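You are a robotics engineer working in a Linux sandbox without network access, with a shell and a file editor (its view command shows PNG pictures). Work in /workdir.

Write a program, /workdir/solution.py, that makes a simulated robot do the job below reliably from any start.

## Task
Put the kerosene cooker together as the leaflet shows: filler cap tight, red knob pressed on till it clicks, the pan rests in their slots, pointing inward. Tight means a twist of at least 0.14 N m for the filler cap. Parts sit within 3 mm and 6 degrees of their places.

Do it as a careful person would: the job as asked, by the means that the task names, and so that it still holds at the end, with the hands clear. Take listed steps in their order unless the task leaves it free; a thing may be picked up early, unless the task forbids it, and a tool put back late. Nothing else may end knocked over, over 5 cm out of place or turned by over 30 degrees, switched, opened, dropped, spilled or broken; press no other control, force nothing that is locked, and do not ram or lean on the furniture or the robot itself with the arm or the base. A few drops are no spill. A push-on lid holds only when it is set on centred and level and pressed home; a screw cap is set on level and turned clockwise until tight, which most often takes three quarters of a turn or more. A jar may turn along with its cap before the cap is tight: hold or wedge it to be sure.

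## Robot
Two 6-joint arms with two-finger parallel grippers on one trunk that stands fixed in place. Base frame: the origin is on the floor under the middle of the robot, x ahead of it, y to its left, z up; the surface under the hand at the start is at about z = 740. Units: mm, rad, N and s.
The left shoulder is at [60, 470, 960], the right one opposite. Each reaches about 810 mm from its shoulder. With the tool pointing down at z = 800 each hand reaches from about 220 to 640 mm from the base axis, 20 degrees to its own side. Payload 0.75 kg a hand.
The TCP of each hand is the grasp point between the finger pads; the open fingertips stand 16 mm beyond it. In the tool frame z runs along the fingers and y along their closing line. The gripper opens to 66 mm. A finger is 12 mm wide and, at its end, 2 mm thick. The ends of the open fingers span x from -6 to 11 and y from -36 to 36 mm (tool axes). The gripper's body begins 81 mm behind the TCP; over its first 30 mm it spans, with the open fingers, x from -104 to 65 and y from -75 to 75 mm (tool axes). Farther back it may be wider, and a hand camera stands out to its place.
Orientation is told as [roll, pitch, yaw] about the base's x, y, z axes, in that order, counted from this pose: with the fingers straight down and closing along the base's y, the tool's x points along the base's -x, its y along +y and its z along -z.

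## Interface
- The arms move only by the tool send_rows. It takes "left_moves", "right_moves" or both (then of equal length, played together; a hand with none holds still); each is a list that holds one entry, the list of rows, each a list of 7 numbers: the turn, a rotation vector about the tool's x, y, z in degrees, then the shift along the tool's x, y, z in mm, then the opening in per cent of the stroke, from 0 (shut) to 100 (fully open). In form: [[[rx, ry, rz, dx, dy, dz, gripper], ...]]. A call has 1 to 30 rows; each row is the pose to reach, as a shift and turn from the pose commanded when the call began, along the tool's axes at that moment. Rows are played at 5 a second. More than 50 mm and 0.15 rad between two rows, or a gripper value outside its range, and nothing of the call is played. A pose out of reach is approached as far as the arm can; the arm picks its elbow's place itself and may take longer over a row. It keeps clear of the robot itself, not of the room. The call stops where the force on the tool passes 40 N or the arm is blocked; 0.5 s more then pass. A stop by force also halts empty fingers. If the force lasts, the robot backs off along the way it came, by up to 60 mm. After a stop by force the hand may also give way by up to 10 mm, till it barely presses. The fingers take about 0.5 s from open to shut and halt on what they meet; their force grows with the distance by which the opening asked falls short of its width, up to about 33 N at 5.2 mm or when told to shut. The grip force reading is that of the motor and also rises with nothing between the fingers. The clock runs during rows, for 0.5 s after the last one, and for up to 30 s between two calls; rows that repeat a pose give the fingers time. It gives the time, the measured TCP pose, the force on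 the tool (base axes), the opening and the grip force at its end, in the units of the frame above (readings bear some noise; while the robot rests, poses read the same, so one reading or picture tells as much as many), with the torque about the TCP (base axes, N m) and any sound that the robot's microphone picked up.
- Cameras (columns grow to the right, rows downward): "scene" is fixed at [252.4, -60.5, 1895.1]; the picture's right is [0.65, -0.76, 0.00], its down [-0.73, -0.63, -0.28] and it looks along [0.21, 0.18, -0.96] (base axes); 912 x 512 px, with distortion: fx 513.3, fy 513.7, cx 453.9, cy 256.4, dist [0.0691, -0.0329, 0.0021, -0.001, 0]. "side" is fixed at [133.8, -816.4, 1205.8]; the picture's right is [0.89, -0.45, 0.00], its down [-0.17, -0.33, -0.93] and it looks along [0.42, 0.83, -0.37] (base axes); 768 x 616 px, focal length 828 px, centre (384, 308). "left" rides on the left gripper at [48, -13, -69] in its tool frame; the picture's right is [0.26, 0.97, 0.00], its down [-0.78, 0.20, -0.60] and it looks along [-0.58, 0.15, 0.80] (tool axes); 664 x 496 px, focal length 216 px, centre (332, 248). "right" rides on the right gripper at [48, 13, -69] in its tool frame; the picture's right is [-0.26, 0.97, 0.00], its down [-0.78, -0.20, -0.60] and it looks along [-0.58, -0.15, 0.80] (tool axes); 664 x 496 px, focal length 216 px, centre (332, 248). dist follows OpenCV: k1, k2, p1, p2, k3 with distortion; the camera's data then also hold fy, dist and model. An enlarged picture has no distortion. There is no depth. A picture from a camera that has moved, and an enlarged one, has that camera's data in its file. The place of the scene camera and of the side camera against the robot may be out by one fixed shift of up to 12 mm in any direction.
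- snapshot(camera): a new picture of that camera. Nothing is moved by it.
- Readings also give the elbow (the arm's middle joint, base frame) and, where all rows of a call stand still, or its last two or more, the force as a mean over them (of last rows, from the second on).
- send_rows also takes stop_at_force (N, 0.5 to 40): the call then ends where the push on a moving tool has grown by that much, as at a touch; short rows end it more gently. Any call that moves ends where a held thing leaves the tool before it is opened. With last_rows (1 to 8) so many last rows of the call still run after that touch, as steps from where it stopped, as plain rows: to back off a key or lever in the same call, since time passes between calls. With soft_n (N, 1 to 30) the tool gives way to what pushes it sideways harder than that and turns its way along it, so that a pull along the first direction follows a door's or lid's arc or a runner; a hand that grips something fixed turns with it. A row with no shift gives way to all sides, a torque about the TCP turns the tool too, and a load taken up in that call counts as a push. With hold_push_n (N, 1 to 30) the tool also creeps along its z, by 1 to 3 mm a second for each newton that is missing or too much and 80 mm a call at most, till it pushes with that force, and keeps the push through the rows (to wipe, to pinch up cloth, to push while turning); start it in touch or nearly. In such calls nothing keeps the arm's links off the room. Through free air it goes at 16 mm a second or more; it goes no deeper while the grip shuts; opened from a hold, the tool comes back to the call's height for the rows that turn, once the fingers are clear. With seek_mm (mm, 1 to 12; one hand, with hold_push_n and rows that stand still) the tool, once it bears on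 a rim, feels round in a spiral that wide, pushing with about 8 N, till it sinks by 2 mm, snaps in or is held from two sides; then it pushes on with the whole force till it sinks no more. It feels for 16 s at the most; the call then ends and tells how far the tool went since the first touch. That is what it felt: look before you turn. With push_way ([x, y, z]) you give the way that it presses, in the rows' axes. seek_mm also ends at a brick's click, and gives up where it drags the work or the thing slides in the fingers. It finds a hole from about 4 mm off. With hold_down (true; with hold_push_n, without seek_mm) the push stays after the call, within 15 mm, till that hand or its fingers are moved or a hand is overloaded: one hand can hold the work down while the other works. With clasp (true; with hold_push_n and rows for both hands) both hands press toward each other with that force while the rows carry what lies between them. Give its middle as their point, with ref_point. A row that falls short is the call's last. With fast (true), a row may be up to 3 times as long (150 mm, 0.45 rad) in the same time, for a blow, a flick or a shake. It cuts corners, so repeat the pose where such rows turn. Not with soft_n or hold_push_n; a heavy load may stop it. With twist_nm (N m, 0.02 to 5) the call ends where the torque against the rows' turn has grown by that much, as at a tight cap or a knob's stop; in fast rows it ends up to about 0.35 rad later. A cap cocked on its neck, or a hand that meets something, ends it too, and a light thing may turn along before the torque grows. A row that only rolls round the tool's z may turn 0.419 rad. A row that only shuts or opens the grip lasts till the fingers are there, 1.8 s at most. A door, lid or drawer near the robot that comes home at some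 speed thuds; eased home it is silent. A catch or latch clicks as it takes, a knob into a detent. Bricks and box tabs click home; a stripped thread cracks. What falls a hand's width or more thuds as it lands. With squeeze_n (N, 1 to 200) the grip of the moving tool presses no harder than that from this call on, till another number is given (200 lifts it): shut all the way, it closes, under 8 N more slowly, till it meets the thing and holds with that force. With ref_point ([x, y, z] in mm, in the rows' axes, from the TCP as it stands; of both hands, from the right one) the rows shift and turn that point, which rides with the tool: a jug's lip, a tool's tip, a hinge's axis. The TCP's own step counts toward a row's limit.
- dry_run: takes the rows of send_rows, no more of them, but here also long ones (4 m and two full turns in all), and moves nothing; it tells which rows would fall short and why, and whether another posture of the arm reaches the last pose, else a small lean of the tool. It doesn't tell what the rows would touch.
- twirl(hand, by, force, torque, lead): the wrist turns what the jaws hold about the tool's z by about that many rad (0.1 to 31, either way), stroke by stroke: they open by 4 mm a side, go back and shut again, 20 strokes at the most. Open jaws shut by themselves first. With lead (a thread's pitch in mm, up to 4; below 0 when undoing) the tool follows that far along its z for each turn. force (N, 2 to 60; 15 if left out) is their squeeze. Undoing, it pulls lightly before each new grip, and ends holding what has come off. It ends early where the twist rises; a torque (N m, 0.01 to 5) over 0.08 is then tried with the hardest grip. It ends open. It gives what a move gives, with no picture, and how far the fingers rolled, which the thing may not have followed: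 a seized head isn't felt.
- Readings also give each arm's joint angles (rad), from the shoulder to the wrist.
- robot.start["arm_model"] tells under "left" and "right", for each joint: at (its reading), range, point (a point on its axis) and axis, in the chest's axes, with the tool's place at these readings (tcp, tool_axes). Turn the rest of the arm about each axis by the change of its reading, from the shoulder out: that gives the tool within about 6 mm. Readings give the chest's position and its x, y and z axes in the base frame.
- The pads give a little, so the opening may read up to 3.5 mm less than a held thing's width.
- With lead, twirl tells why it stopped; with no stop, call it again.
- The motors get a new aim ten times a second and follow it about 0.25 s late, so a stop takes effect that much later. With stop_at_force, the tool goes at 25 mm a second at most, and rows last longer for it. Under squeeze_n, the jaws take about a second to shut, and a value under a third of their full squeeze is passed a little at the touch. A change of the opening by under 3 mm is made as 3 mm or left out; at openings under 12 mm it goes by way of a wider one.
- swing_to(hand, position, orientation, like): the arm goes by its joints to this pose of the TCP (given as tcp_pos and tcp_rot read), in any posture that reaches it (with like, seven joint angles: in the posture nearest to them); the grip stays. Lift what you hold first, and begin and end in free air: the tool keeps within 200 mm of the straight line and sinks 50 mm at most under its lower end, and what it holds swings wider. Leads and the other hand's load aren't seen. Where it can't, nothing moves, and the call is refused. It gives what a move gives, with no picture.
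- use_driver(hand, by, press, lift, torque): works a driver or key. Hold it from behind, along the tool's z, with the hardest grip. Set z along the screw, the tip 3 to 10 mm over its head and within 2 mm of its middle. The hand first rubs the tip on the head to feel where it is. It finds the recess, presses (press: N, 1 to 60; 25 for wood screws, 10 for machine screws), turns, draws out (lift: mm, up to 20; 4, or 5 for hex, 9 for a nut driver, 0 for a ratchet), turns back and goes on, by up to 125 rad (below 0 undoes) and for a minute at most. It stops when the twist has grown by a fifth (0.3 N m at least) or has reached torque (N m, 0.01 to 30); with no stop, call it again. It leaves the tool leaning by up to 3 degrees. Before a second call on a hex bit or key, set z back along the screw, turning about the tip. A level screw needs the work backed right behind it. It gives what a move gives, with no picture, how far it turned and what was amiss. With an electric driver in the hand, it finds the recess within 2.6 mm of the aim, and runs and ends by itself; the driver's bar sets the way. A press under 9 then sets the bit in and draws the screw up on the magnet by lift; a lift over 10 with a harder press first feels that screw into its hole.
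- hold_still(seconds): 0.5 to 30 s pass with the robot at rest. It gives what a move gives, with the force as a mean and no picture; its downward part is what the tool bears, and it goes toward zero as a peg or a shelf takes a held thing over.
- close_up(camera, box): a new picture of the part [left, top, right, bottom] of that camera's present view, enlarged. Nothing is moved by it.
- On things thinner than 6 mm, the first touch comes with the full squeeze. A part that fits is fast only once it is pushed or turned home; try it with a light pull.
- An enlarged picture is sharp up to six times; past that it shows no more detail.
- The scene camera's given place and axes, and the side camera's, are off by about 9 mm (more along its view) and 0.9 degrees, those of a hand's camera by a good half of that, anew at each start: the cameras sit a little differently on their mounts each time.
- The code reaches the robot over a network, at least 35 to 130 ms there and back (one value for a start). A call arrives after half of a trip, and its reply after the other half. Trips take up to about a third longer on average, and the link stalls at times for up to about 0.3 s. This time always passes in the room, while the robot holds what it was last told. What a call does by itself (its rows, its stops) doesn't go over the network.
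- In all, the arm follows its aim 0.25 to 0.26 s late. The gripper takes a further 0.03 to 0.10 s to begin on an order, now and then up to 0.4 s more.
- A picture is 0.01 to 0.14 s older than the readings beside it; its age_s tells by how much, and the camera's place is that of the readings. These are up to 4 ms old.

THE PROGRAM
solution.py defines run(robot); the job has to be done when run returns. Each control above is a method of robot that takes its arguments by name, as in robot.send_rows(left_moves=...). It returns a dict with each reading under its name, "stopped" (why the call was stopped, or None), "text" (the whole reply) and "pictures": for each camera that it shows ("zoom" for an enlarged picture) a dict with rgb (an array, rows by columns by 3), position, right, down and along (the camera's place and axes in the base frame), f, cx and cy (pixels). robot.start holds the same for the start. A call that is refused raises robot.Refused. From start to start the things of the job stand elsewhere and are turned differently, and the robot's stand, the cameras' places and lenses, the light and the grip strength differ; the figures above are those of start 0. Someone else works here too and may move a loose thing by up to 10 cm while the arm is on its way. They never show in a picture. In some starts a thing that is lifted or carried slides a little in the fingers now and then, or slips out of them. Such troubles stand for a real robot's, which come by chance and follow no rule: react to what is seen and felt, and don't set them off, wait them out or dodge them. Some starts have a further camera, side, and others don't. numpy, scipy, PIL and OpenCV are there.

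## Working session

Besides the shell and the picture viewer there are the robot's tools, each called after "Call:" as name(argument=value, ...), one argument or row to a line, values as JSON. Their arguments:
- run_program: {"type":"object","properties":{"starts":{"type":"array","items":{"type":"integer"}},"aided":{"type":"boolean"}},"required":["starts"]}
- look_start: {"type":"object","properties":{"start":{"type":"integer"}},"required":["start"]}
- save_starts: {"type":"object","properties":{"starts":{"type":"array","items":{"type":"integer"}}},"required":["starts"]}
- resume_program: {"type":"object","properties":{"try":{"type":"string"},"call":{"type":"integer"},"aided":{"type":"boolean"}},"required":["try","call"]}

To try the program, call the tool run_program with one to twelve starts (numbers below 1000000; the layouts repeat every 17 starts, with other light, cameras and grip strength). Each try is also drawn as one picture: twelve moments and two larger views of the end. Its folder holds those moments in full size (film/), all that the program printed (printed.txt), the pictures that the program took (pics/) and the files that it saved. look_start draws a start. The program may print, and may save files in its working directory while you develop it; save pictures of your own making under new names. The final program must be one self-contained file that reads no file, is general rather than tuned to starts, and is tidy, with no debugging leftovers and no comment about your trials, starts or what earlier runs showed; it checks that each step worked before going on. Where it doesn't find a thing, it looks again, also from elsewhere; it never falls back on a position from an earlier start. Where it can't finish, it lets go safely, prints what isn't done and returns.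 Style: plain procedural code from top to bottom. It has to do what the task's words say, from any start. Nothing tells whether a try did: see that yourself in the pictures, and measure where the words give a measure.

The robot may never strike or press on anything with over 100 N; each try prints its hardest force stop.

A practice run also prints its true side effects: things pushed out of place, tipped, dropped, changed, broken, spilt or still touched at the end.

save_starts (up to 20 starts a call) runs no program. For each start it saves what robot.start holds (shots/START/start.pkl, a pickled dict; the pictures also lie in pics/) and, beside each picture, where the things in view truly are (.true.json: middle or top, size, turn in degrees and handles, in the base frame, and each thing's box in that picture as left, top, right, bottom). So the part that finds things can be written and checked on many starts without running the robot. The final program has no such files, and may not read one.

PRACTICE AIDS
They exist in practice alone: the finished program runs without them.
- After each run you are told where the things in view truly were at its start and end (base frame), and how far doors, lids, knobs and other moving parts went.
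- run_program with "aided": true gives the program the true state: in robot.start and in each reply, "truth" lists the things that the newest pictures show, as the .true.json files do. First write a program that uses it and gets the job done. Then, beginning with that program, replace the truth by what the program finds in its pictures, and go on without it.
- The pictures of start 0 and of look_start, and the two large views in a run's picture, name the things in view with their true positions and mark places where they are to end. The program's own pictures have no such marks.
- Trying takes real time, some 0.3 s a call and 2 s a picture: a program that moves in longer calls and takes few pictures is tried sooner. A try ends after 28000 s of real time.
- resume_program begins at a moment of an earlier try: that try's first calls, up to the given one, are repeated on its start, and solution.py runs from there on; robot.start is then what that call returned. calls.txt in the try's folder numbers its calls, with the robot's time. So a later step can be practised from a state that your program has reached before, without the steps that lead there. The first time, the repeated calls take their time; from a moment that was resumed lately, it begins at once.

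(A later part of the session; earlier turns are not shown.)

```bash
cd /workdir; cat src/d_arm.py src/e_map.py
```

```text
# ---------------------------------------------------------------- arms
# Joints: waist, shoulder, elbow, forearm roll, wrist pitch, wrist roll; all zero is the arm stretched along x.

AXES = np.eye(3)[[2, 1, 1, 0, 1, 0]]
FLANGE = spin(np.pi / 2, (0, 1, 0))
LOWEST, HIGHEST = np.array([-2.4, -2.6, 0.47, -1.4, 0.27, -2.85]), np.array([2.4, -0.17, 2.55, 1.4, 2.1, 2.85])
SLACK = np.array([0.006, 0.011, 0.005, 0, 0, 0.005])
STIFFNESS = np.array([60, 120, 100, 40, 40, 10]) * 1000.0
FIXED_ERRORS = np.r_[0.015, 0.03, 0.04, 0.03, 0.04, 0.04, 0.02, 0.04, 0.04, [0.01] * 3, [1.5] * 3, 0.004, 0.004, 0.015, 15, 15, 3]
LOCAL_ERRORS = np.r_[[0.006] * 3, [1.5] * 3]


class Trouble(Exception):
    """A step did not go as planned."""


def new_arm(start, hand):
    model = start["arm_model"][hand]
    shoulder, elbow, wrist = np.array(model["point"])[[1, 3, 5]]
    arm = {"hand": hand, "shoulder": shoulder + start["chest position"],
           "links": norm([elbow - shoulder, wrist - elbow, model["tcp"] - wrist], axis=1),
           "opening": 66.0, "sag": np.zeros(6), "holds": None,
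           "errors": np.zeros(27), "doubt": np.diag(np.r_[FIXED_ERRORS, LOCAL_ERRORS] ** 2), "looked from": np.zeros(6)}
    take_reading(arm, start)
    arm["aim"] = arm["read"]
    arm["mount"], arm["fitted"] = inv(picture_of(start["pictures"][hand])["pose"]) @ arm["read"], 0.5
    return arm


def take_reading(arm, reply):
    hand = arm["hand"]
    turn = Rotation.from_euler("xyz", reply[hand + "_tcp_rot"]).as_matrix() @ np.diag([-1, 1, -1])
    arm["read"], arm["width"] = frame(turn, reply[hand + "_tcp_pos"]), reply[hand + "_grip_width"]
    arm["joints"], arm["push"] = joints_for(arm, arm["read"]), reply[hand + "_wrist_force"][2]


def chain(arm, joints):
    """The frames of the six joints, and last the tool's pose."""
    frames, pose = [], shift(*arm["shoulder"])
    for turn, length in zip(rotation(AXES * np.reshape(joints, (6, 1))), (0, 0, *arm["links"][:2], 0, 0)):
        pose = pose @ frame(turn, (length, 0, 0))
        frames.append(pose)
    return np.array(frames + [pose @ shift(arm["links"][2]) @ FLANGE])


def joints_for(arm, poses):
    """The joints for a pose or a stack of poses; out of reach the elbow comes out straight."""
    upper, fore, hand = arm["links"]
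    x, y, z = np.moveaxis(poses[..., :3, 3] - hand * poses[..., :3, 2] - arm["shoulder"], -1, 0)
    span = np.sqrt(x * x + y * y + z * z)
    elbow = np.arccos(np.clip((span ** 2 - upper ** 2 - fore ** 2) / (2 * upper * fore), -1, 1))
    waist = np.arctan2(y, x)
    shoulder = -np.arcsin(z / span) - np.arctan2(fore * np.sin(elbow), upper + fore * np.cos(elbow))
    forearm = Rotation.from_euler("ZY", np.stack([waist, shoulder + elbow], -1).reshape(-1, 2)).as_matrix()
    rest = forearm.reshape(poses[..., :3, :3].shape).swapaxes(-1, -2) @ poses[..., :3, :3] @ FLANGE[:3, :3].T
    return np.stack([waist, shoulder, elbow, np.arctan2(rest[..., 1, 0], -rest[..., 2, 0]),
                     np.arccos(np.clip(rest[..., 0, 0], -1, 1)), np.arctan2(rest[..., 0, 1], rest[..., 0, 2])], -1)


def true_joints(arm, poses):
    return joints_for(arm, shift(*-arm["errors"][18:21]) @ poses)


def joint_steps(frames, place):
    """How each joint turns the tool and moves this place on it, along the base's axes."""
    axes = np.einsum("ijk,ik->ij", frames[:6, :3, :3], AXES)
    return np.c_[axes, np.cross(axes, place - frames[:6, :3, 3])].T


def error_basis(arm, joints):
    """How the arm's unknown errors move the tool, as a step along the tool's axes.

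    They are the joints' zeros, their give under gravity, the tool's mount, the map's place, and a local remainder.
    """
    frames = chain(arm, joints)
    tool = frames[6]
    by_joint, levers = joint_steps(frames, tool[:3, 3]), joint_steps(frames, moved(tool, (0, 0, -130)))[5] / 400
    by_map = np.eye(6)
    by_map[3:, :3] = np.cross(np.eye(3), tool[:3, 3] - (450, 0, TABLE)).T
    to_tool = np.kron(np.eye(2), tool[:3, :3].T)
    return np.c_[to_tool @ np.c_[by_joint, (by_joint * levers)[:, [1, 2, 4]]], np.eye(6), to_tool @ by_map, to_tool]


def kept_errors(arm, joints):
    """The share of each error that carries over from the last look to these joints."""
    apart = norm((joints - arm["looked from"]) * (1, 1, 1, 1, 1, 0.5))
    return np.r_[np.ones(21), np.full(6, np.exp(-apart))]


def error_at(arm, joints):
    return pose_of(error_basis(arm, joints) @ (arm["errors"] * kept_errors(arm, joints)))


def tool_pose(arm):
    """Where the tool truly is."""
    return arm["read"] @ error_at(arm, arm["joints"])


def reading_for(arm, pose):
    """The joints as they read when the tool truly is at this pose."""
    joints = true_joints(arm, pose)
    for _ in range(3):
        joints = joints_for(arm, pose @ inv(error_at(arm, np.clip(joints, LOWEST - 0.1, HIGHEST + 0.1))))
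    return joints


def send(job, arm, aims, **options):
    """Play these aims, with the arm's opening; gives why the robot stopped, or None."""
    hand = arm["hand"]
    for first in range(0, len(aims), 30):
        steps = [step_of(inv(arm["aim"]) @ aim) for aim in aims[first:first + 30]]
        rows = [[*np.degrees(step[:3]), *step[3:], arm["opening"] / 0.66] for step in steps]
        reply = job["robot"].send_rows(**{hand + "_moves": [np.clip(rows, -1e4, [1e4] * 6 + [100]).tolist()]}, **options)
        take_reading(arm, reply)
        job["heard"] += str(reply.get("heard"))
        stopped = reply["stopped"] or next((key for key in reply if "out of reach" in key), None)
        arm["aim"] = arm["read"] if stopped else aims[first + len(steps) - 1]
        if stopped:
            return stopped
    return None


def between(first, last, mm, angle=0.1):
    """Poses on the straight way from the first to the last, at most so far apart; the first is left out."""
    step = step_of(inv(first) @ last)
    count = int(max(norm(step[3:]) / mm, norm(step[:3]) / angle)) + 1
    return list(first @ pose_of(np.outer(np.arange(1, count + 1) / count, step)))


def drive(job, arm, course, **options):
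    """Take the arm through these joint readings, leading each joint by its sag and by its friction's slack."""
    aims, before, far = [arm["aim"]], arm["joints"], norm(course[-1] - arm["joints"]) > 0.2
    for joints in course:
        reach = norm(chain(arm, joints)[4, :2, 3] - arm["shoulder"][:2])
        lead = arm["sag"] + np.clip((joints - before) / 0.002, -1, 1) * SLACK
        lead += np.array([0, -0.012, -0.006, 0, 0, 0]) * max(reach - 350, 0) / 220
        aims += between(aims[-1], chain(arm, np.clip(joints + lead, LOWEST - 0.15, HIGHEST + 0.08))[6], 45, 0.14)
        before = joints
    stopped = send(job, arm, aims[1:], **options)
    if stopped:
        raise Trouble(f"the {arm['hand']} arm stopped: {stopped}")
    arm["sag"] = np.clip(arm["sag"] + (0.8 if far else 0.35) * (before - arm["joints"]), -0.1, 0.1)


def glide(job, arm, goal, mm=20, **options):
    """Move the tool straight to a true pose."""
    drive(job, arm, [reading_for(arm, pose) for pose in between(tool_pose(arm), goal, mm)], **options)


def miss_of(arm, goal, point):
    """How far a point that rides with the tool is from where the goal puts it (base axes), and the angle that is left."""
    pose = tool_pose(arm)
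    return moved(goal, point) - moved(pose, point), norm(step_of(inv(pose) @ goal)[:3])


def settle(job, arm, goal, mm=1.5, point=(0, 0, 0), tries=8):
    """Move to a true pose in free air, and correct till the point is that near sideways."""
    for attempt in range(tries):
        miss, angle = miss_of(arm, goal, point)
        if norm(miss * (1, 1, 0.5)) < mm * (1 + attempt / tries) and angle < 0.012 * (1 + mm):
            break
        if miss[2] < 0 and arm["push"] > 14:
            raise Trouble(f"the {arm['hand']} hand meets something on its way down")
        glide(job, arm, goal)


def creep(job, arm, goal, point, mm):
    """Sink to a true pose in short steps that keep the point within so many mm of its line; ends early where it is held up."""
    heights, forces, sag = [], [], arm["sag"]
    while True:
        miss, _ = miss_of(arm, goal, point)
        heights.append(-miss[2])
        forces.append(arm["push"])
        say("c", miss, forces[-1])  # DEBUG
        if heights[-1] < 0.7:
            return
        patience = 4 if min(forces[-2:]) > np.median(forces) + 3.5 else 9
        if len(heights) > patience and max(heights[-patience - 1:]) - heights[-1] < 1.2:
            arm["sag"] = sag
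            return
        step = 2.0 if norm(miss[:2]) < mm else 0.9
        drive(job, arm, [reading_for(arm, shift(z=heights[-1] - step) @ goal)])


def press(job, arm, goal, point, force):
    """Bend the joints one step further toward a downward push of this force at a point, and keep it on the goal's line."""
    frames = chain(arm, arm["joints"])
    down = (arm["push"] - force) * joint_steps(frames, moved(frames[6], point))[5] / STIFFNESS
    aside = reading_for(arm, shift(*miss_of(arm, goal, point)[0][:2]) @ tool_pose(arm)) - arm["joints"]
    send(job, arm, between(arm["aim"], chain(arm, joints_for(arm, arm["aim"]) + 0.55 * down + 0.4 * aside)[6], 3))


def set_opening(job, arm, mm, **options):
    arm["opening"] = float(np.clip(mm, 0, 66))
    return send(job, arm, [arm["aim"]], **options)


# ---------------------------------------------------------------- the map
# A thing has a name, a kind and a pose. A mounted one has a seat on the tank, a held one a grip in the tool.

PARTS = ("cap", "knob", "narrow sleeve", "spreader", "wide sleeve", "drum", "ring", "rest 1", "rest 2", "rest 3")
FOOTPRINTS = {"tank": 117, "ring": 94, "drum": 48, "wide sleeve": 29, "narrow sleeve": 20, "spreader": 21, "cap": 17,
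              "knob": 11, "rest": 31}
NOT_ROUND = ("tank", "ring", "rest")
ALL_TURNS = np.radians(np.arange(-180, 180, 4))


def new_thing(name):
    return {"name": name, "kind": name.rstrip(" 123"), "pose": None, "seat": None, "grip": None, "done": False,
            "toll": 3.0 if name == "ring" else 1.2}


def among(thing, things):
    return any(thing is other for other in things)


def standing(job, but=()):
    """The things that are on the map and in no hand."""
    return [thing for thing in job["things"].values() if thing["pose"] is not None and thing["grip"] is None and not among(thing, but)]


def with_mounted(job, thing):
    """A thing and what it bears: the tank all that is mounted, the ring its rests."""
    return [thing] + [other for other in job["things"].values()
                      if other["seat"] is not None and (thing["kind"] == "tank" or bearer_of(job, other) is thing)]


def bearer_of(job, thing):
    return job["things"]["ring" if thing["kind"] == "rest" else "tank"]


def model_of(job, thing):
    """The bodies of a thing and of what is mounted on it, in its own frame."""
    return [(SHAPES[other["kind"]], np.eye(4) if other is thing else other["seat"]) for other in with_mounted(job, thing)]


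def bodies_of(things, view):
    return [(SHAPES[thing["kind"]], view @ thing["pose"]) for thing in things]


def put(job, thing, pose):
    """Enter a thing's pose in the map; what it bears goes with it."""
    tank, change = job["things"]["tank"], None if thing["pose"] is None else pose @ inv(thing["pose"])
    for other in with_mounted(job, thing):
        other["pose"] = pose if other is thing else pose @ other["seat"] if thing is tank else change @ other["pose"]
        if other["seat"] is not None:
            other["seat"] = inv(tank["pose"]) @ other["pose"]


def table_grid():
    return np.stack(np.meshgrid(np.arange(200, 860, 4.0), np.arange(-650, 650, 4.0), TABLE), -1)[:, :, 0]


def enlarged_picture(job, camera, view=None):
    """The table as a camera sees it, three times as large, put together from close-ups of equal brightness."""
    whole = job["robot"].snapshot(camera=camera)["pictures"][camera]
    size, plain = np.array(whole["rgb"].shape[1::-1]), picture_of(whole)
    view = inv(plain["pose"]) if view is None else view
    spots = pixels(plain, moved(view, table_grid()[::4, ::4].reshape(-1, 3)))
    canvas = np.zeros((*(3 * size[::-1]), 3), np.float32)
    for cell in np.ndindex(3, 3):
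        left, top, right, bottom = box = [int(value) for edge in (0.01, 0.35) for value in (0.32 * np.array(cell) + edge) * size]
        if ((spots > box[:2]) & (spots < box[2:])).all(1).sum() > 40:
            tile = job["robot"].close_up(camera=camera, box=box)["pictures"]["zoom"]
            gain = np.percentile(whole["rgb"][top:bottom, left:right], 70) / np.percentile(tile["rgb"], 70)
            scale = 3 * plain["f"] / tile["f"]
            offset = 3 * plain["centre"] - 0.5 - scale * (np.array([tile["cx"], tile["cy"]]) - 0.5)
            cv2.warpAffine(np.float32(gain * tile["rgb"]), np.c_[np.eye(2) * scale, offset], canvas.shape[1::-1], canvas,
                           cv2.INTER_LINEAR, cv2.BORDER_TRANSPARENT)
    picture = picture_of(dict(whole, rgb=canvas, f=3 * plain["f"], cx=3 * whole["cx"], cy=3 * whole["cy"]))
    spots = pixels(picture, moved(view, table_grid()[40:-40, 15:-40]))
    white = np.percentile(sample(picture, spots, 2)[in_view(picture, spots)], 60, axis=0)
    return dict(picture, view=view, fingers=[], white=white, edges=sharp_edges(picture))


def find_top(job, picture):
    """Note the outline of the table top."""
    grid = table_grid()
    light = sample(picture, pixels(picture, moved(picture["view"], grid)), 2)
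    _, labels, stats, _ = cv2.connectedComponentsWithStats((norm(light - picture["white"], axis=2) < 0.5).astype(np.uint8))
    job["top"] = ConvexHull(grid[labels == 1 + stats[1:, 4].argmax(), :2]).equations


def inside_top(job, places):
    """How far places lie inside the table's outline."""
    return -(places[..., :2] @ job["top"][:, :2].T + job["top"][:, 2]).max(-1)


def off_leaflet(x, y, z):
    """How far points are from the room at the back of the table in which the leaflet stands."""
    return np.maximum(np.maximum(685 + 0.4 * (z - TABLE) - x, -80 - y), z - 1010)


def busy_places(job, picture, kind):
    """Places on the table, 4 mm apart, where there is room for this kind of thing and more than the bare top shows."""
    grid = table_grid()
    probes = moved(picture["view"], grid + (70 * (kind == "ring"), 0, 0.8 * SHAPES[kind]["middle"][2]))
    spots = pixels(picture, probes)
    busy = (norm(sample(picture, spots, 2) - picture["white"], axis=2) > 0.6).astype(np.uint8)
    busy = (cv2.dilate(busy, np.ones((3, 3))) > 0) & in_view(picture, spots, 30) & (off_leaflet(*grid.T).T > -25)
    for other in standing(job):
        busy &= norm(grid[..., :2] - other["pose"][:2, 3], axis=2) > FOOTPRINTS[other["kind"]]
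    hidden = np.isfinite(cast(picture["fingers"] + bodies_of(standing(job), picture["view"]), unit(probes[busy]))[0])
    return grid[busy][~hidden & (inside_top(job, grid[busy]) > 0), :2]


def without_known(job, picture):
    """The picture, less the sharp edges of the things on the map."""
    free = np.ones(picture["edges"].shape[1:], np.uint8)
    for shape, pose in bodies_of(standing(job), picture["view"]):
        points = moved(pose, shape["corners"])
        if points[:, 2].min() > 10:
            cv2.fillConvexPoly(free, cv2.convexHull(np.int32(pixels(picture, points) / 2)), 0)
    return dict(picture, edges=picture["edges"] * cv2.erode(free, np.ones((7, 7))))


def candidates(picture, model, stances, places, count):
    """The best few poses for a model, tried at every place in every stance."""
    found, cells, view = [], np.unique(places // 120, axis=0, return_inverse=True)[1].ravel(), picture["view"]
    for cell in np.unique(cells):
        here = places[cells == cell]
        middle = here.mean(0)
        changes = np.tile(np.eye(4), (len(here), 1, 1))
        changes[:, :3, 3] = (here - middle) @ view[:3, :2].T
        for stance in stances:
            bodies = placed(model, view @ on_table(*middle) @ stance)
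            rates = rate_colours(picture, colour_marks(picture, bodies, [], 120), changes, 1)
            if rates.max() > 0.35:
                rates = rates * (0.1 + rate_outlines(picture, edge_marks(picture, bodies[:1], [], 80), changes))
                found += [(rates[i], on_table(*here[i]) @ stance) for i in np.argsort(-rates)[:3]]
    best = []
    for _, pose in sorted(found, key=lambda item: -item[0]):
        if len(best) < count and all(norm(other[:3, 3] - pose[:3, 3]) > 18 for other in best):
            if VERB: print('   cand %.2f' % _, pose[:2, 3], np.degrees(heading(pose)).round())  # DEBUG
            best.append(pose)
    return best


def best_turn(picture, model, pose, angles=ALL_TURNS):
    """Of these turns about its own axis, the one at which a model with a round outline fits best."""
    body = picture["view"] @ pose
    body = fit(picture, placed(model, body), [], body, spread(0, (4, 4, 6)))["change"] @ body
    rates = [rate_poses(picture, edge_marks(picture, placed(model, body @ spin(a)), [], 400), np.eye(4)[None], 2)[0] for a in angles]
    return on_table(*(inv(picture["view"]) @ body)[:2, 3], angles[np.argmax(rates)])


def judge(job, picture, model, pose, prior):
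    """Fit a model from this pose, with and without regard to light and dark; gives how sure its place is, and the fitted pose."""
    view, still, tried = picture["view"], np.eye(4)[None], []
    others, pivot = picture["fingers"] + bodies_of(standing(job), view), view @ shift(*moved(pose, model[0][0]["middle"]))
    for shading in (1, 0):
        result = fit(dict(picture, shading=shading), placed(model, view @ pose), others, pivot, prior)
        bodies = placed(model, result["change"] @ view @ pose)
        colours = rate_colours(picture, colour_marks(picture, bodies, others, 600), still, 1)[0]
        edges = rate_outlines(picture, edge_marks(picture, bodies, others, 200), still)[0]
        tried.append((np.sqrt(colours * result["score"]) * edges ** 2 * min(result["length"].sum() / 60, 1), inv(view) @ bodies[0][1]))
    return max(tried, key=lambda item: item[0])


def find_tank(job, picture, angles=ALL_TURNS):
    """Find the tank; as it stands upright on the table, it also tells the camera's height and tilt."""
    tank = job["things"]["tank"]
    model = model_of(job, tank)
    tried = [judge(job, picture, model, best_turn(picture, model, pose, angles), spread((1, 1, 5), (3, 3, 10)))
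             for pose in candidates(picture, model, [np.eye(4)], busy_places(job, picture, "tank"), 2)]
    score, pose = max(tried, key=lambda item: item[0], default=(0, None))
    say("\ntank %.2f" % score)  # DEBUG
    if score > 0.2:
        put(job, tank, on_table(*pose[:2, 3], heading(pose)))
        picture["view"] = picture["view"] @ pose @ inv(tank["pose"])


def offers_for(job, picture, kind):
    """Poses on the table at which this kind of part may be, each with how sure it is."""
    model = [(SHAPES[kind], np.eye(4))]
    stances = [spin(angle) for angle in np.radians(np.arange(0, 360, 15 if kind == "rest" else 360))]
    poses = candidates(picture, model, stances, busy_places(job, picture, kind), {"ring": 1, "rest": 6}.get(kind, 3))
    if kind == "ring":
        poses = [best_turn(picture, model, pose) for pose in poses]
    if kind == "rest":
        poses += [pose @ spin(np.pi) for pose in poses]
    return [(*judge(job, picture, model, pose, spread((0, 0, 6 * (kind in NOT_ROUND)), (3, 3, 0))), kind) for pose in poses]


def missing_parts(job):
    return [thing for thing in job["things"].values()
            if thing["kind"] != "tank" and thing["pose"] is None and thing["seat"] is None and thing["grip"] is None]


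def find_parts(job, picture, kinds, least):
    """Give each missing part of these kinds the surest pose that no other thing takes up."""
    kinds = sorted({thing["kind"] for thing in missing_parts(job)} & set(kinds))
    offers = [offer for kind in kinds for offer in offers_for(job, without_known(job, picture), kind)]
    for score, pose, kind in sorted(offers, key=lambda offer: -offer[0]):
        thing = next((thing for thing in missing_parts(job) if thing["kind"] == kind), None)
        free = all(norm(other["pose"][:2, 3] - pose[:2, 3]) > max(FOOTPRINTS[other["kind"]], FOOTPRINTS[kind]) for other in standing(job))
        if free and not thing and score > 0.15: say("spare", kind, "%.2f" % score, pose[:2, 3].round())  # DEBUG
        if score > least and thing and free:
            say(thing["name"], "%.2f" % score, pose[:2, 3].round())  # DEBUG
            put(job, thing, pose)


def find_missing(job, picture):
    """Search a picture for what is not on the map, first for the things that are hardest to mistake."""
    if job["things"]["tank"]["pose"] is None:
        find_tank(job, picture)
    for kinds, least in ((["ring"], 0.2), (set(SHAPES) - {"rest"}, 0.3), (SHAPES, 0.25)):
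        find_parts(job, picture, kinds, least)
```

```bash
cd /workdir; cat src/f_look.py src/g_plan.py
```

```text
# ---------------------------------------------------------------- looking with a hand camera

PADS = (2.3, 0, 11)
WELL_FITTED = 0.85


def finger_bodies(arm):
    return [(FINGERS[side], arm["mount"] @ shift(0, side * arm["width"] / 2)) for side in (-1, 1)]


def held_bodies(arm):
    return [(LOOSE_SHAPES[arm["holds"]["kind"]], arm["mount"] @ arm["holds"]["grip"])] if arm["holds"] else []


def view_of(arm):
    return arm["mount"] @ inv(tool_pose(arm))


def find_fingers(job, arm, picture):
    """Learn from the empty fingers how the camera sits on the hand, if they show better than they did so far."""
    result = fit(picture, finger_bodies(arm), bodies_of(standing(job), view_of(arm)), arm["mount"] @ shift(z=-70), spread(0.5, 5))
    say("fingers", result["share"], result["step"] * (57, 57, 57, 1, 1, 1))  # DEBUG
    if result["share"].min() > arm["fitted"]:
        arm["mount"], arm["fitted"] = result["change"] @ arm["mount"], result["share"].min()


def find_grip(job, arm, picture):
    """Learn how the part sits in the fingers, allowing for a slide if it fits much worse than before."""
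    thing, others, pivot = arm["holds"], finger_bodies(arm) + bodies_of(standing(job), view_of(arm)), arm["mount"] @ shift(*PADS)
    best = fit(picture, held_bodies(arm), others, pivot, spread((1.5, 3, 2), (1.5, 0.7, 1.5)) / (10 if thing["fitted"] else 1))
    say("grip %.2f" % best["score"], best["step"] * (57, 57, 57, 1, 1, 1))  # DEBUG
    if best["score"] < max(0.75 * thing["fitted"], 0.42):
        down = np.r_[0, 0, 0, 8 * tool_pose(arm)[2, :3]]
        slid = fit(picture, held_bodies(arm), others, pivot, spread((4, 6, 4), (2, 1, 2)) + np.outer(down, down))
        say("GRIP %.2f" % slid["score"], slid["step"] * (57, 57, 57, 1, 1, 1))  # DEBUG
        best = slid if slid["score"] > best["score"] + 0.08 else best
    if best["score"] < 0.3:
        raise Trouble(f"the {thing['name']} is not seen in the fingers")
    thing["grip"], thing["fitted"] = inv(arm["mount"]) @ best["change"] @ arm["mount"] @ thing["grip"], best["score"]


def locate(job, arm, picture, things, looseness):
    """Fit things to the picture, and share the mismatch between the arm's errors and the first thing's place."""
    basis, view = error_basis(arm, arm["joints"]), view_of(arm)
    carry = carry_of(inv(tool_pose(arm)) @ shift(*things[0]["pose"][:3, 3]))
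    doubt = arm["doubt"] + np.diag(np.r_[0.0003 * FIXED_ERRORS ** 2, 0.3 * LOCAL_ERRORS ** 2])
    prior = basis @ doubt @ basis.T + carry @ looseness @ carry.T
    others = finger_bodies(arm) + held_bodies(arm) + bodies_of(standing(job, but=things), view)
    result = fit(picture, bodies_of(things, view), others, arm["mount"], prior)
    say(things[0]["name"], len(things), "%.2f %d" % (result["score"], result["length"].sum()), result["step"] * (57, 57, 57, 1, 1, 1))  # DEBUG
    if result["score"] < 0.3 or result["length"].sum() < 40:
        return False
    pull, link = np.linalg.solve(prior, result["step"]), doubt @ basis.T
    arm["errors"] = arm["errors"] - link @ pull
    doubt = doubt - link @ np.linalg.solve(np.eye(6) + result["gained"] @ prior, result["gained"]) @ link.T
    arm["doubt"] = (doubt + doubt.T) / 2
    step, pose = looseness @ carry.T @ pull, things[0]["pose"]
    put(job, things[0], shift(*pose[:3, 3]) @ pose_of(step) @ frame(pose[:3, :3]))
    return True


def look(job, arm, target=None, doubtful=()):
    """Take a picture and learn from it where the hand is, how it holds its part and where the target stands."""
    picture = picture_of(job["robot"].snapshot(camera=arm["hand"])["pictures"][arm["hand"]])
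    say("\nlook", job["robot"].n)  # DEBUG
    kept = kept_errors(arm, arm["joints"])
    arm["errors"], arm["looked from"] = arm["errors"] * kept, arm["joints"]
    arm["doubt"] = arm["doubt"] * np.outer(kept, kept) + np.diag((1 - kept ** 2) * np.r_[FIXED_ERRORS, LOCAL_ERRORS] ** 2)
    if arm["holds"]:
        find_grip(job, arm, picture)
    elif arm["fitted"] < WELL_FITTED:
        find_fingers(job, arm, picture)
    group = [thing for thing in with_mounted(job, target) if not among(thing, doubtful)] if target else []
    landmarks = standing(job, but=[*group, *doubtful])
    if landmarks:
        locate(job, arm, picture, landmarks, spread(0, 0))
    remember(job, arm, picture)  # DEBUG
    if target:
        turn = target["kind"] in NOT_ROUND and not (target["kind"] == "ring" and arm["holds"])
        if not any(locate(job, arm, picture, group, spread((0, 0, turn * mm), (mm, mm, 0))) for mm in (2, 10)):
            raise Trouble(f"the {target['name']} is not where it was")
    remember(job, arm, picture)  # DEBUG
    return picture


def check_nose(job, arm, picture, rest):
    """Make sure which way a pan rest points, as from afar its two ends look alike."""
    view, poses = view_of(arm), (rest["pose"], rest["pose"] @ spin(np.pi))
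    others = finger_bodies(arm) + bodies_of(standing(job, but=[rest]), view)
    scores = [fit(picture, [(SHAPES["rest"], view @ pose)], others, view @ pose, spread((0, 0, 3), (3, 2, 0)))["score"] for pose in poses]
    say("nose", np.round(scores, 2).tolist())  # DEBUG
    if scores[1] > scores[0] + 0.03:
        rest["pose"] = poses[1]
        raise Trouble(f"the {rest['name']} points the other way")


def measure(job, arm, picture, thing):
    """Where a part that stands on the tank truly is, or None if it is not seen there."""
    view = view_of(arm)
    body = view @ thing["pose"]
    others = finger_bodies(arm) + held_bodies(arm) + bodies_of(standing(job, but=[thing]), view)
    result = fit(picture, [(SHAPES[thing["kind"]], body)], others, body, spread((2, 2, 3 * (thing["kind"] in NOT_ROUND)), (1.5, 1.5, 3)))
    say("measure %.2f" % result["score"], result["step"] * (57, 57, 57, 1, 1, 1))  # DEBUG
    return inv(view) @ result["change"] @ body if result["score"] > 0.3 else None


# ---------------------------------------------------------------- room to move

def box_points(outline, half_width, pitch=15):
    """Points on the faces of a prism, from its outline in the tool's x and z."""
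    ring = np.vstack([np.linspace(a, b, int(norm(np.subtract(a, b)) / pitch) + 1, endpoint=False)
                      for a, b in zip(outline, outline[1:] + outline[:1])])
    return np.array([(x, y, z) for x, z in ring for y in np.linspace(-half_width, half_width, int(2 * half_width / pitch) + 2)])


HAND_POINTS = np.vstack([
    box_points(oblong(-22, 22, -100, -70), 76), box_points(oblong(22, 36, -101, -94), 60),
    box_points(oblong(-26, 24, -215, -100), 24, 20), box_points(oblong(43, 67, -94, -70), 25),
    box_points([(-104, -100), (-26, -112), (-26, -148), (-114, -126)], 31)])
FINGER_POINTS = np.array([(x, y, z) for z, x0, x1, y1 in ((16, -2.4, 7.5, 1.7), (4, -6, 10, 6.6), (-10, -11, 13, 12.4),
                                                           (-25, -15, 16, 18.5), (-44, -23, 31, 28), (-60, -23, 30, 28))
                          for x in (x0, (x0 + x1) / 2, x1) for y in (y1 / 6, y1)])
COLUMNS = {kind: [(0, 0, FOOTPRINTS[kind], 2 * SHAPES[kind]["middle"][2])] for kind in SHAPES}
COLUMNS["ring"] = [(0, 0, 97, 13)]
COLUMNS["rest"] = [(x, 0, 7, 35) for x in np.linspace(-26, 26, 6)]
COLUMNS["tank"] = [(0, 0, 117, 48), (0, 0, 52, 90), (*NECK, 13, 82), (*PIN, 4, 74), (*PIN, 14, 61), (118, 0, 10, 61)] + [
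    (95 * np.cos(a), 95 * np.sin(a), 11, 177) for a in np.radians(POSTS)]


def columns_of(things):
    """Upright columns that cover the things: x, y, radius and the height of the top."""
    columns = [(*moved(thing["pose"], (x, y, 0))[:2], radius, thing["pose"][2, 3] + top)
               for thing in things for x, y, radius, top in COLUMNS[thing["kind"]]]
    return np.reshape(columns, (-1, 4))


def clearance(arm, tools, opening, columns, carried=np.zeros((0, 3))):
    """For a stack of tool poses, how far hand, forearm and carried points stay from columns, table, leaflet and stand."""
    fingers = np.vstack([(FINGER_POINTS + (0, opening / 2, 0)) * (1, side, 1) for side in (-1, 1)])
    points = np.vstack([fingers, carried, HAND_POINTS]) @ tools[:, :3, :3].transpose(0, 2, 1) + tools[:, None, :3, 3]
    wrists = tools[:, :3, 3] - arm["links"][2] * tools[:, :3, 2]
    back = unit(arm["shoulder"] - wrists)
    forearm = [wrists + along * back + aside * np.cross(back, UP) - (0, 0, 35 - along / 8)
               for along in range(0, 280, 20) for aside in (-30, -10, 10, 30)]
    x, y, z = np.concatenate([points, np.stack(forearm, 1)], 1).T
    room = np.minimum(off_leaflet(x, y, z), np.maximum(x - 185, z - 845))
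    room[len(fingers):] = np.minimum(room, z - TABLE)[len(fingers):]
    for middle_x, middle_y, radius, top in columns:
        room = np.minimum(room, np.maximum(np.hypot(x - middle_x, y - middle_y) - radius, z - top))
    return room.min(0)


def lifted(arm, pose, height):
    """The pose raised by so much, and leaning toward the shoulder or away from it as little as the joints ask."""
    axis, leans = unit(np.cross(pose[:3, 3] - arm["shoulder"], UP)), np.radians(np.arange(-60, 61, 2))
    poses = np.tile(shift(z=height) @ pose, (len(leans), 1, 1))
    poses[:, :3, :3] = rotation(np.outer(leans, axis)) @ pose[:3, :3]
    joints = true_joints(arm, poses)
    return poses[np.argmin(abs(joints - np.clip(joints, LOWEST, HIGHEST))[:, 1:5].sum(1) + 0.05 * abs(leans))]


def slid_by(thing):
    """How far a held part has sunk in the fingers."""
    return moved(inv(thing["grip"]), PADS)[2] - HOLDS[thing["kind"]][0][2]


def travel(job, arm, goal, opening=None, watchful=False):
    """Go up, across above everything, and down to the goal, with a new opening from the top on.

    If watchful, a part that has slid on the way up is not taken across.
    """
    start, columns = tool_pose(arm), columns_of(standing(job))
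    carried = moved(arm["holds"]["grip"], SHAPES[arm["holds"]["kind"]]["corners"][::3]) if arm["holds"] else np.zeros((0, 3))
    for height in np.arange(max(start[2, 3], goal[2, 3]), 1200, 15):
        first, last = [true_joints(arm, lifted(arm, pose, height - pose[2, 3])) for pose in (start, goal)]
        count = int(abs((last - first) * (16, 12, 12, 8, 8, 8)).max()) + 2
        across = [shift(*arm["errors"][18:21]) @ chain(arm, joints)[6] for joints in np.linspace(first, last, count)]
        fine = np.array([pose for a, b in zip(across, across[1:]) for pose in [a] + between(a, b, 15)])
        if clearance(arm, fine, max(arm["opening"], opening or 0), columns, carried).min() > 28:
            break
    up, down = [[lifted(arm, pose, rise) for rise in np.arange(height - pose[2, 3], 0, -25)[1:]] + [lifted(arm, pose, 0)]
                for pose in (start, goal)]
    for leg in np.array_split([lifted(arm, start, 0)] * (not up[1:]) + up[-2::-1], 2 if watchful and up[2:] else 1):
        drive(job, arm, [reading_for(arm, pose) for pose in leg])
        if watchful:
            look(job, arm)
            say("slid %.1f" % slid_by(arm["holds"]))  # DEBUG
            if slid_by(arm["holds"]) > 4:
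                raise Trouble(f"the {arm['holds']['name']} slides in the fingers")
    arm["opening"] = opening or arm["opening"]
    drive(job, arm, [reading_for(arm, pose) for pose in across + down])


def park(job, arm):
    """Take the arm out of the other's way and out of the scene camera's view."""
    side = np.sign(arm["shoulder"][1])
    goal = shift(300, 660 * side, 1070) @ spin(0.67 * side) @ spin(np.pi, (0, 1, 0))
    if norm(tool_pose(arm)[:3, 3] - goal[:3, 3]) > 60:
        travel(job, arm, goal)


def survey(job):
    """Find anew every thing that is in no hand, with the scene camera."""
    for arm in job["arms"].values():
        park(job, arm)
    picture = enlarged_picture(job, "scene", job["scene"])
    known = [(thing, thing["pose"]) for thing in standing(job) if thing["kind"] != "tank" and thing["seat"] is None]
    tank = job["things"]["tank"]["pose"]
    for thing in job["things"].values():
        thing["pose"] = None
    find_top(job, picture)
    find_tank(job, picture, ALL_TURNS if tank is None else heading(tank) + ALL_TURNS / 4)
    for thing, pose in known:
        if judge(job, picture, model_of(job, thing), pose, spread((0, 0, 1), (2, 2, 0)))[0] > 0.25:
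            thing["pose"] = pose
    find_missing(job, picture)
    job["scene"] = picture["view"]


def search_from_above(job):
    """Sweep the table with the hand cameras till every thing is found, and the fingers have shown well against it."""
    for arm in job["arms"].values():
        side = np.sign(arm["shoulder"][1])
        for x, y, yaw in ((400, 380, 0.2), (290, 330, 0.3), (450, 170, 0.5), (260, 100, 0.6)):
            lacking = missing_parts(job) or job["things"]["tank"]["pose"] is None
            if lacking or arm["fitted"] < WELL_FITTED:
                travel(job, arm, shift(x, side * y, 1000) @ spin(-side * yaw) @ spin(np.pi, (0, 1, 0)), 44)
                look(job, arm)
            if lacking:
                find_missing(job, dict(enlarged_picture(job, arm["hand"], view_of(arm)), fingers=finger_bodies(arm)))
        park(job, arm)


# ---------------------------------------------------------------- choosing grips and routes
# For each kind: the point between the pads in the part's frame, the width there, and the opening to come and go with.

HOLDS = {"cap": ((0, 0, 11), 34, 50), "knob": ((0, 0, 14), 22, 38), "narrow sleeve": ((0, 0, 55), 40, 58),
         "spreader": ((0, 0, 18.5), 13, 32), "wide sleeve": ((0, 0, 51), 58, 66), "drum": ((0, 46.6, 64), 3, 17),
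         "ring": ((0, 70, 7.5), 48, 64), "rest": ((6, 0, 22), 10, 40), "tank": ((95, 0, 135), 17.6, 40)}

# For each kind: its seat on what bears it, and the heights above that seat at which it meets something on its way in.
SEATS = {"cap": shift(*NECK, 72), "knob": shift(*PIN, 62), "narrow sleeve": shift(z=79), "spreader": shift(z=68),
         "wide sleeve": shift(z=79), "drum": shift(z=79), "ring": shift(z=165), "rest": shift(59, 0, 4)}
ENTRIES = {"cap": (10,), "knob": (12,), "narrow sleeve": (11,), "spreader": (7,), "wide sleeve": (92, 7), "drum": (92, 7),
           "ring": (12,), "rest": (14,)}
MARGINS = np.array([0.1, 0.05, 0.05, 0.1, 0.1, 0.15])


def grip_at(kind, place, flip, tilt):
    """The tool's pose in the part's frame: at a place round it, turned, and tilted about the closing line."""
    pads = (1.2, 0, 11) if kind == "cap" else PADS
    return spin(place) @ shift(*HOLDS[kind][0]) @ spin(flip) @ spin(np.pi + tilt, (0, 1, 0)) @ inv(shift(*pads))


def grips_for(kind):
    limit = {"ring": 30, "tank": 40}.get(kind, 48)
    tilts = np.radians([tilt for tilt in range(-48, 49, 8) if abs(tilt) <= limit])
    places = np.radians({"ring": range(0, 120, 10), "tank": POSTS}.get(kind, [0]))
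    flips = (0, np.pi) if kind in NOT_ROUND + ("drum",) else (0,)
    return np.array([grip_at(kind, place, flip, tilt) for place in places for flip in flips for tilt in tilts])


def same_poses(kind, pose):
    """The poses at which the part looks as it does at this one."""
    return np.array([pose @ spin(np.radians(angle)) for angle in range(0, 360, {"ring": 120, "rest": 360}.get(kind, 15))])


def starts_for(thing):
    """The poses in which a part may be taken, with their costs; a rest turns between the fingers when they close on it askew."""
    if thing["kind"] != "rest" or thing["seat"] is not None:
        return same_poses(thing["kind"], thing["pose"]), 0.0
    middle, skews = shift(*HOLDS["rest"][0]), np.radians([0, -15, 15, -30, 30, -42, 42])
    return np.array([thing["pose"] @ middle @ spin(skew) @ inv(middle) for skew in skews]), 4 * abs(skews)[:, None]


def seats_for(job, thing):
    """The poses at which the part may be put on."""
    things, kind, base = job["things"], thing["kind"], bearer_of(job, thing)["pose"]
    if kind == "cap":
        return base @ np.array([SEATS[kind], SEATS[kind] @ spin(np.pi)])
    if kind == "rest":
        slots = [base @ spin(angle) @ SEATS[kind] for angle in np.radians(SLOTS)]
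        taken = [other["pose"] for other in things.values() if other["kind"] == kind and other["done"]]
        return np.array([slot for slot in slots if all(norm(slot - pose) > 30 for pose in taken)])
    return same_poses(kind, (things["narrow sleeve"]["pose"] if kind == "spreader" else base) @ SEATS[kind])


def rise_of(kind):
    """How far the hand has to rise from its grip till the fingertips are above the part."""
    return 2 * SHAPES[kind]["middle"][2] - HOLDS[kind][0][2] + 7


def grip_costs(job, arm, thing, poses, grips, entry=0):
    """For each pose of a part and each grip, how awkward it is to work there; infinite where it cannot be done."""
    kind, tools = thing["kind"], (poses[:, None] @ grips).reshape(-1, 4, 4)
    joints = np.stack([true_joints(arm, shift(z=height) @ tools) for height in (0, max(rise_of(kind), entry) + 12)])
    spare = np.minimum(joints - LOWEST, HIGHEST - joints).min(0)
    tilt = np.arccos(np.clip(-tools[:, 2, 2], -1, 1))
    costs = 2 * tilt + 0.1 * abs(joints[0, :, 5]) + 4 * np.maximum(0.4 - spare[:, 2], 0)
    margin = max(1 - 0.4 * job["caution"], 0.2) if thing["grip"] is None else -0.3
    costs[(spare < margin * MARGINS).any(1) | (tilt > (0.1 if entry and kind == "cap" else 1))] = np.inf
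    fine, columns = np.flatnonzero(np.isfinite(costs)), columns_of(standing(job, but=with_mounted(job, thing)))
    for some in np.array_split(fine, len(fine) // 200 + 1) if len(fine) else ():
        room = clearance(arm, tools[some], HOLDS[kind][2], columns)
        costs[some] += np.where(room > 2 * margin, 10 / (abs(room) + 2), np.inf)
    return costs.reshape(len(poses), len(grips))


def plan_move(job, thing, goals, entry=0, extra=0.0):
    """The cheapest way to take a part to one of the goals, which may have extra costs."""
    plans = []
    for arm in job["arms"].values():
        if thing["grip"] is None:
            grips, (starts, skewed) = grips_for(thing["kind"]), starts_for(thing)
            taking = grip_costs(job, arm, thing, starts, grips) + skewed
        else:
            grips, starts = inv(thing["grip"])[None], [None]
            taking = np.array([[0 if arm["holds"] is thing else np.inf]])
        usable = np.flatnonzero(np.isfinite(taking.min(0)))
        if len(usable) and len(goals):
            costs = taking.min(0)[usable] + grip_costs(job, arm, thing, goals, grips[usable], entry) + np.reshape(extra, (-1, 1))
            goal, grip = np.unravel_index(costs.argmin(), costs.shape)
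            plans.append({"cost": costs.min(), "arm": arm, "start": starts[taking[:, usable[grip]].argmin()],
                          "grip": grips[usable[grip]], "goal": goals[goal]})
    return min(plans, key=lambda plan: plan["cost"], default={"cost": np.inf})


def slots_in_reach(job, ring):
    """Whether the pan rests can be put into a ring at this pose."""
    slots = np.array([ring @ spin(angle) @ SEATS["rest"] for angle in np.radians(SLOTS)])
    costs = [grip_costs(job, arm, new_thing("rest"), slots, grips_for("rest"), ENTRIES["rest"][0]) for arm in job["arms"].values()]
    return np.isfinite(costs).any((0, 2)).all()


def free_spots(job, thing, avoid=()):
    """Poses on the table, twelve at each place, where the part is clear of all things and of the columns to avoid."""
    grid = table_grid()[32:-32:12, ::10].reshape(-1, 3)
    size, room = FOOTPRINTS[thing["kind"]], off_leaflet(*grid.T)
    for x, y, radius, _ in [*columns_of(standing(job, but=[thing])), *avoid]:
        room = np.minimum(room, norm(grid[:, :2] - (x, y), axis=1) - radius)
    near = np.min([norm(grid[:, :2] - arm["shoulder"][:2], axis=1) for arm in job["arms"].values()], 0) < 620
    places = grid[near & (room > size + 28) & (inside_top(job, grid) > max(size + 8, 45)), :2]
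    return np.reshape([on_table(*place, yaw) for place in places for yaw in np.radians(range(0, 360, 30))], (-1, 4, 4))


def plan_hand_over(job, thing, goals):
    """The cheapest way to set a part down where one of the hands can take it anew for the goals."""
    kind, spots = thing["kind"], free_spots(job, thing)
    grips, onward = grips_for(kind), np.full(len(spots), np.inf)
    for arm in job["arms"].values():
        leaving = grip_costs(job, arm, thing, goals, grips, ENTRIES[kind][0]).min(0)
        usable = np.isfinite(leaving)
        if usable.any() and len(spots):
            onward = np.minimum(onward, (grip_costs(job, arm, thing, spots, grips[usable]) + leaving[usable]).min(1))
    if kind not in NOT_ROUND:
        onward = np.repeat(onward.reshape(-1, 12).min(1), 12)
    return plan_move(job, thing, spots[np.isfinite(onward)], extra=onward[np.isfinite(onward)])


def plan_aside(job, thing, place, distance, avoid=()):
    """The cheapest way to set a part down on a free spot at about this distance from a place."""
    spots = free_spots(job, thing, avoid)
    extra = abs(norm(spots[:, :2, 3] - place[:2], axis=1) - distance) / 80
    near = extra < extra.min(initial=9) + 3
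    return plan_move(job, thing, spots[near], extra=extra[near])


# ---------------------------------------------------------------- choosing where the tank is to stand
# Here places and directions on the table are complex numbers.

TRAIL = 190.0
EASY_REACH = {"cap": 520, "knob": 560, "ring": 530, "rest": 505}


def flat(point):
    return point[0] + 1j * point[1]


def stance_of(pose):
    return flat(pose[:, 3]), flat(pose[:, 0])


def towed(middle, facing, post, way):
    """Where the tank ends when the post at this angle is drawn along a straight way; it trails behind like a cart."""
    out = facing * np.exp(1j * post)
    off = np.angle(out * np.conj(way))
    turn = np.exp(1j * (2 * np.arctan(np.tan(off / 2) * np.exp(-abs(way) / TRAIL)) - off))
    return middle + way + HOLDS["tank"][0][0] * out * (1 - turn), facing * turn


def towed_pose(pose, post, way):
    middle, facing = towed(*stance_of(pose), post, way)
    return on_table(middle.real, middle.imag, np.angle(facing))


def strain(job, parts, middle, facing, caution):
    """How hard it is to put these parts on a tank that stands so; a drag counts about 1."""
    total = 0
    for thing in parts:
        kind, costs = thing["kind"], []
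        seat = middle + facing * {"cap": flat(NECK), "knob": flat(PIN)}.get(kind, 0)
        for arm in job["arms"].values():
            shoulder = flat(arm["shoulder"])
            away = thing["pose"] is not None and abs(flat(thing["pose"][:, 3]) - shoulder) > (570 if kind == "cap" else 660)
            beyond = np.maximum(abs(seat - shoulder) - EASY_REACH.get(kind, 560) + 25 * caution, 0)
            handing = (20 if kind == "ring" else 2.5) * (1 + 2 * caution)
            costs.append((beyond / 35) ** 3 * (1 if kind in ("cap", "knob") else 0.4) + away * handing)
        total = total + np.min(costs, 0)
    return total


def drags_from(job, middle, facing, loose):
    """All drags from this stance: post, way, stance reached, cost, and which of the loose things are in the way."""
    post, off, length = [grid.ravel() for grid in np.meshgrid(np.radians(POSTS), np.radians(range(-120, 121, 20)), range(40, 290, 30))]
    way = length * facing * np.exp(1j * (post + off))
    middles, facings = towed(middle, facing, post, way * np.linspace(0, 1, 7)[:, None])
    wrists = middles[::3] + facings[::3] * np.exp(1j * post) * np.reshape((95, 140, 185), (3, 1, 1))
    spans = np.array([abs(wrists - flat(arm["shoulder"])) for arm in job["arms"].values()])
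    overhang = np.maximum(117 - inside_top(job, np.stack([middles[-1].real, middles[-1].imag], -1)), 0)
    fine = ((spans > 270) & (spans < 550)).all(2).any((0, 1)) & (overhang <= 35 * job["things"]["knob"]["done"]) & (middles[-1].real < 590)
    middles, facings, length = middles[:, fine, None], facings[:, fine, None], length[fine]
    spots, sizes = np.array([flat(thing["pose"][:, 3]) for thing in loose]), [FOOTPRINTS[thing["kind"]] for thing in loose]
    gaps = np.minimum(abs(middles - spots) - 117, abs(middles + facings * PIN[0] - spots) - 12) - sizes
    in_way = gaps[1:].min(0) < np.minimum(14 + length[:, None] / 15, gaps[0] - 1)
    costs = 0.7 + length / 300 + (off[fine] / 2) ** 2 + overhang[fine] / 12
    return post[fine], way[fine], middles[-1, :, 0], facings[-1, :, 0], costs, in_way


def grip_for_drag(job, post, way):
    """The arm and the grip on this post that serve best all along the way, and the poses that the tank passes."""
    tank = job["things"]["tank"]
    passed = np.array([towed_pose(tank["pose"], post, way * part) for part in np.linspace(0, 1, 9)])
    grips = np.split(grips_for("tank"), 3)[np.argmin(abs(np.radians(POSTS) - post))]
    costs = np.array([grip_costs(job, arm, tank, passed[::4], grips).sum(0) for arm in job["arms"].values()])
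    hand, grip = np.unravel_index(costs.argmin(), costs.shape)
    return {"cost": costs.min(), "arm": job["arms"][HANDS[hand]], "grip": grips[grip], "post": post, "way": way, "passed": passed}


def plan_drag(job, parts, caution):
    """The first of the drags that bring the tank within reach for these parts at the least cost; None where it is best left."""
    tank = job["things"]["tank"]
    loose = standing(job, but=with_mounted(job, tank))
    tolls = np.array([thing["toll"] for thing in loose])
    queue, cheapest = [(0, 0, *stance_of(tank["pose"]), np.zeros(len(loose), bool), None)], {}
    best, best_drag, count = strain(job, parts, *stance_of(tank["pose"]), caution) - 0.6, None, 0
    while queue and queue[0][0] < best:
        cost, _, middle, facing, cleared, first = heappop(queue)
        total = cost + strain(job, parts, middle, facing, caution)
        if first and total < best and np.isfinite(grip_for_drag(job, *first[:2])["cost"]):
            best, best_drag = total, first
        posts, ways, middles, facings, costs, in_way = drags_from(job, middle, facing, loose)
        costs = cost + costs + (in_way & ~cleared) @ tolls
        for i in np.flatnonzero(costs < best):
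            cell = (middles[i].real // 30, middles[i].imag // 30, np.angle(facings[i]) // 0.3)
            if costs[i] < cheapest.get(cell, np.inf) - 0.1:
                cheapest[cell], count = costs[i], count + 1
                heappush(queue, (costs[i], count, middles[i], facings[i], cleared | in_way[i], first or (posts[i], ways[i], in_way[i])))
    say("\ndrag total %.1f" % best, count)  # DEBUG
    if best_drag is None:
        return None
    return dict(grip_for_drag(job, *best_drag[:2]), blockers=[thing for thing, hit in zip(loose, best_drag[2]) if hit])
```

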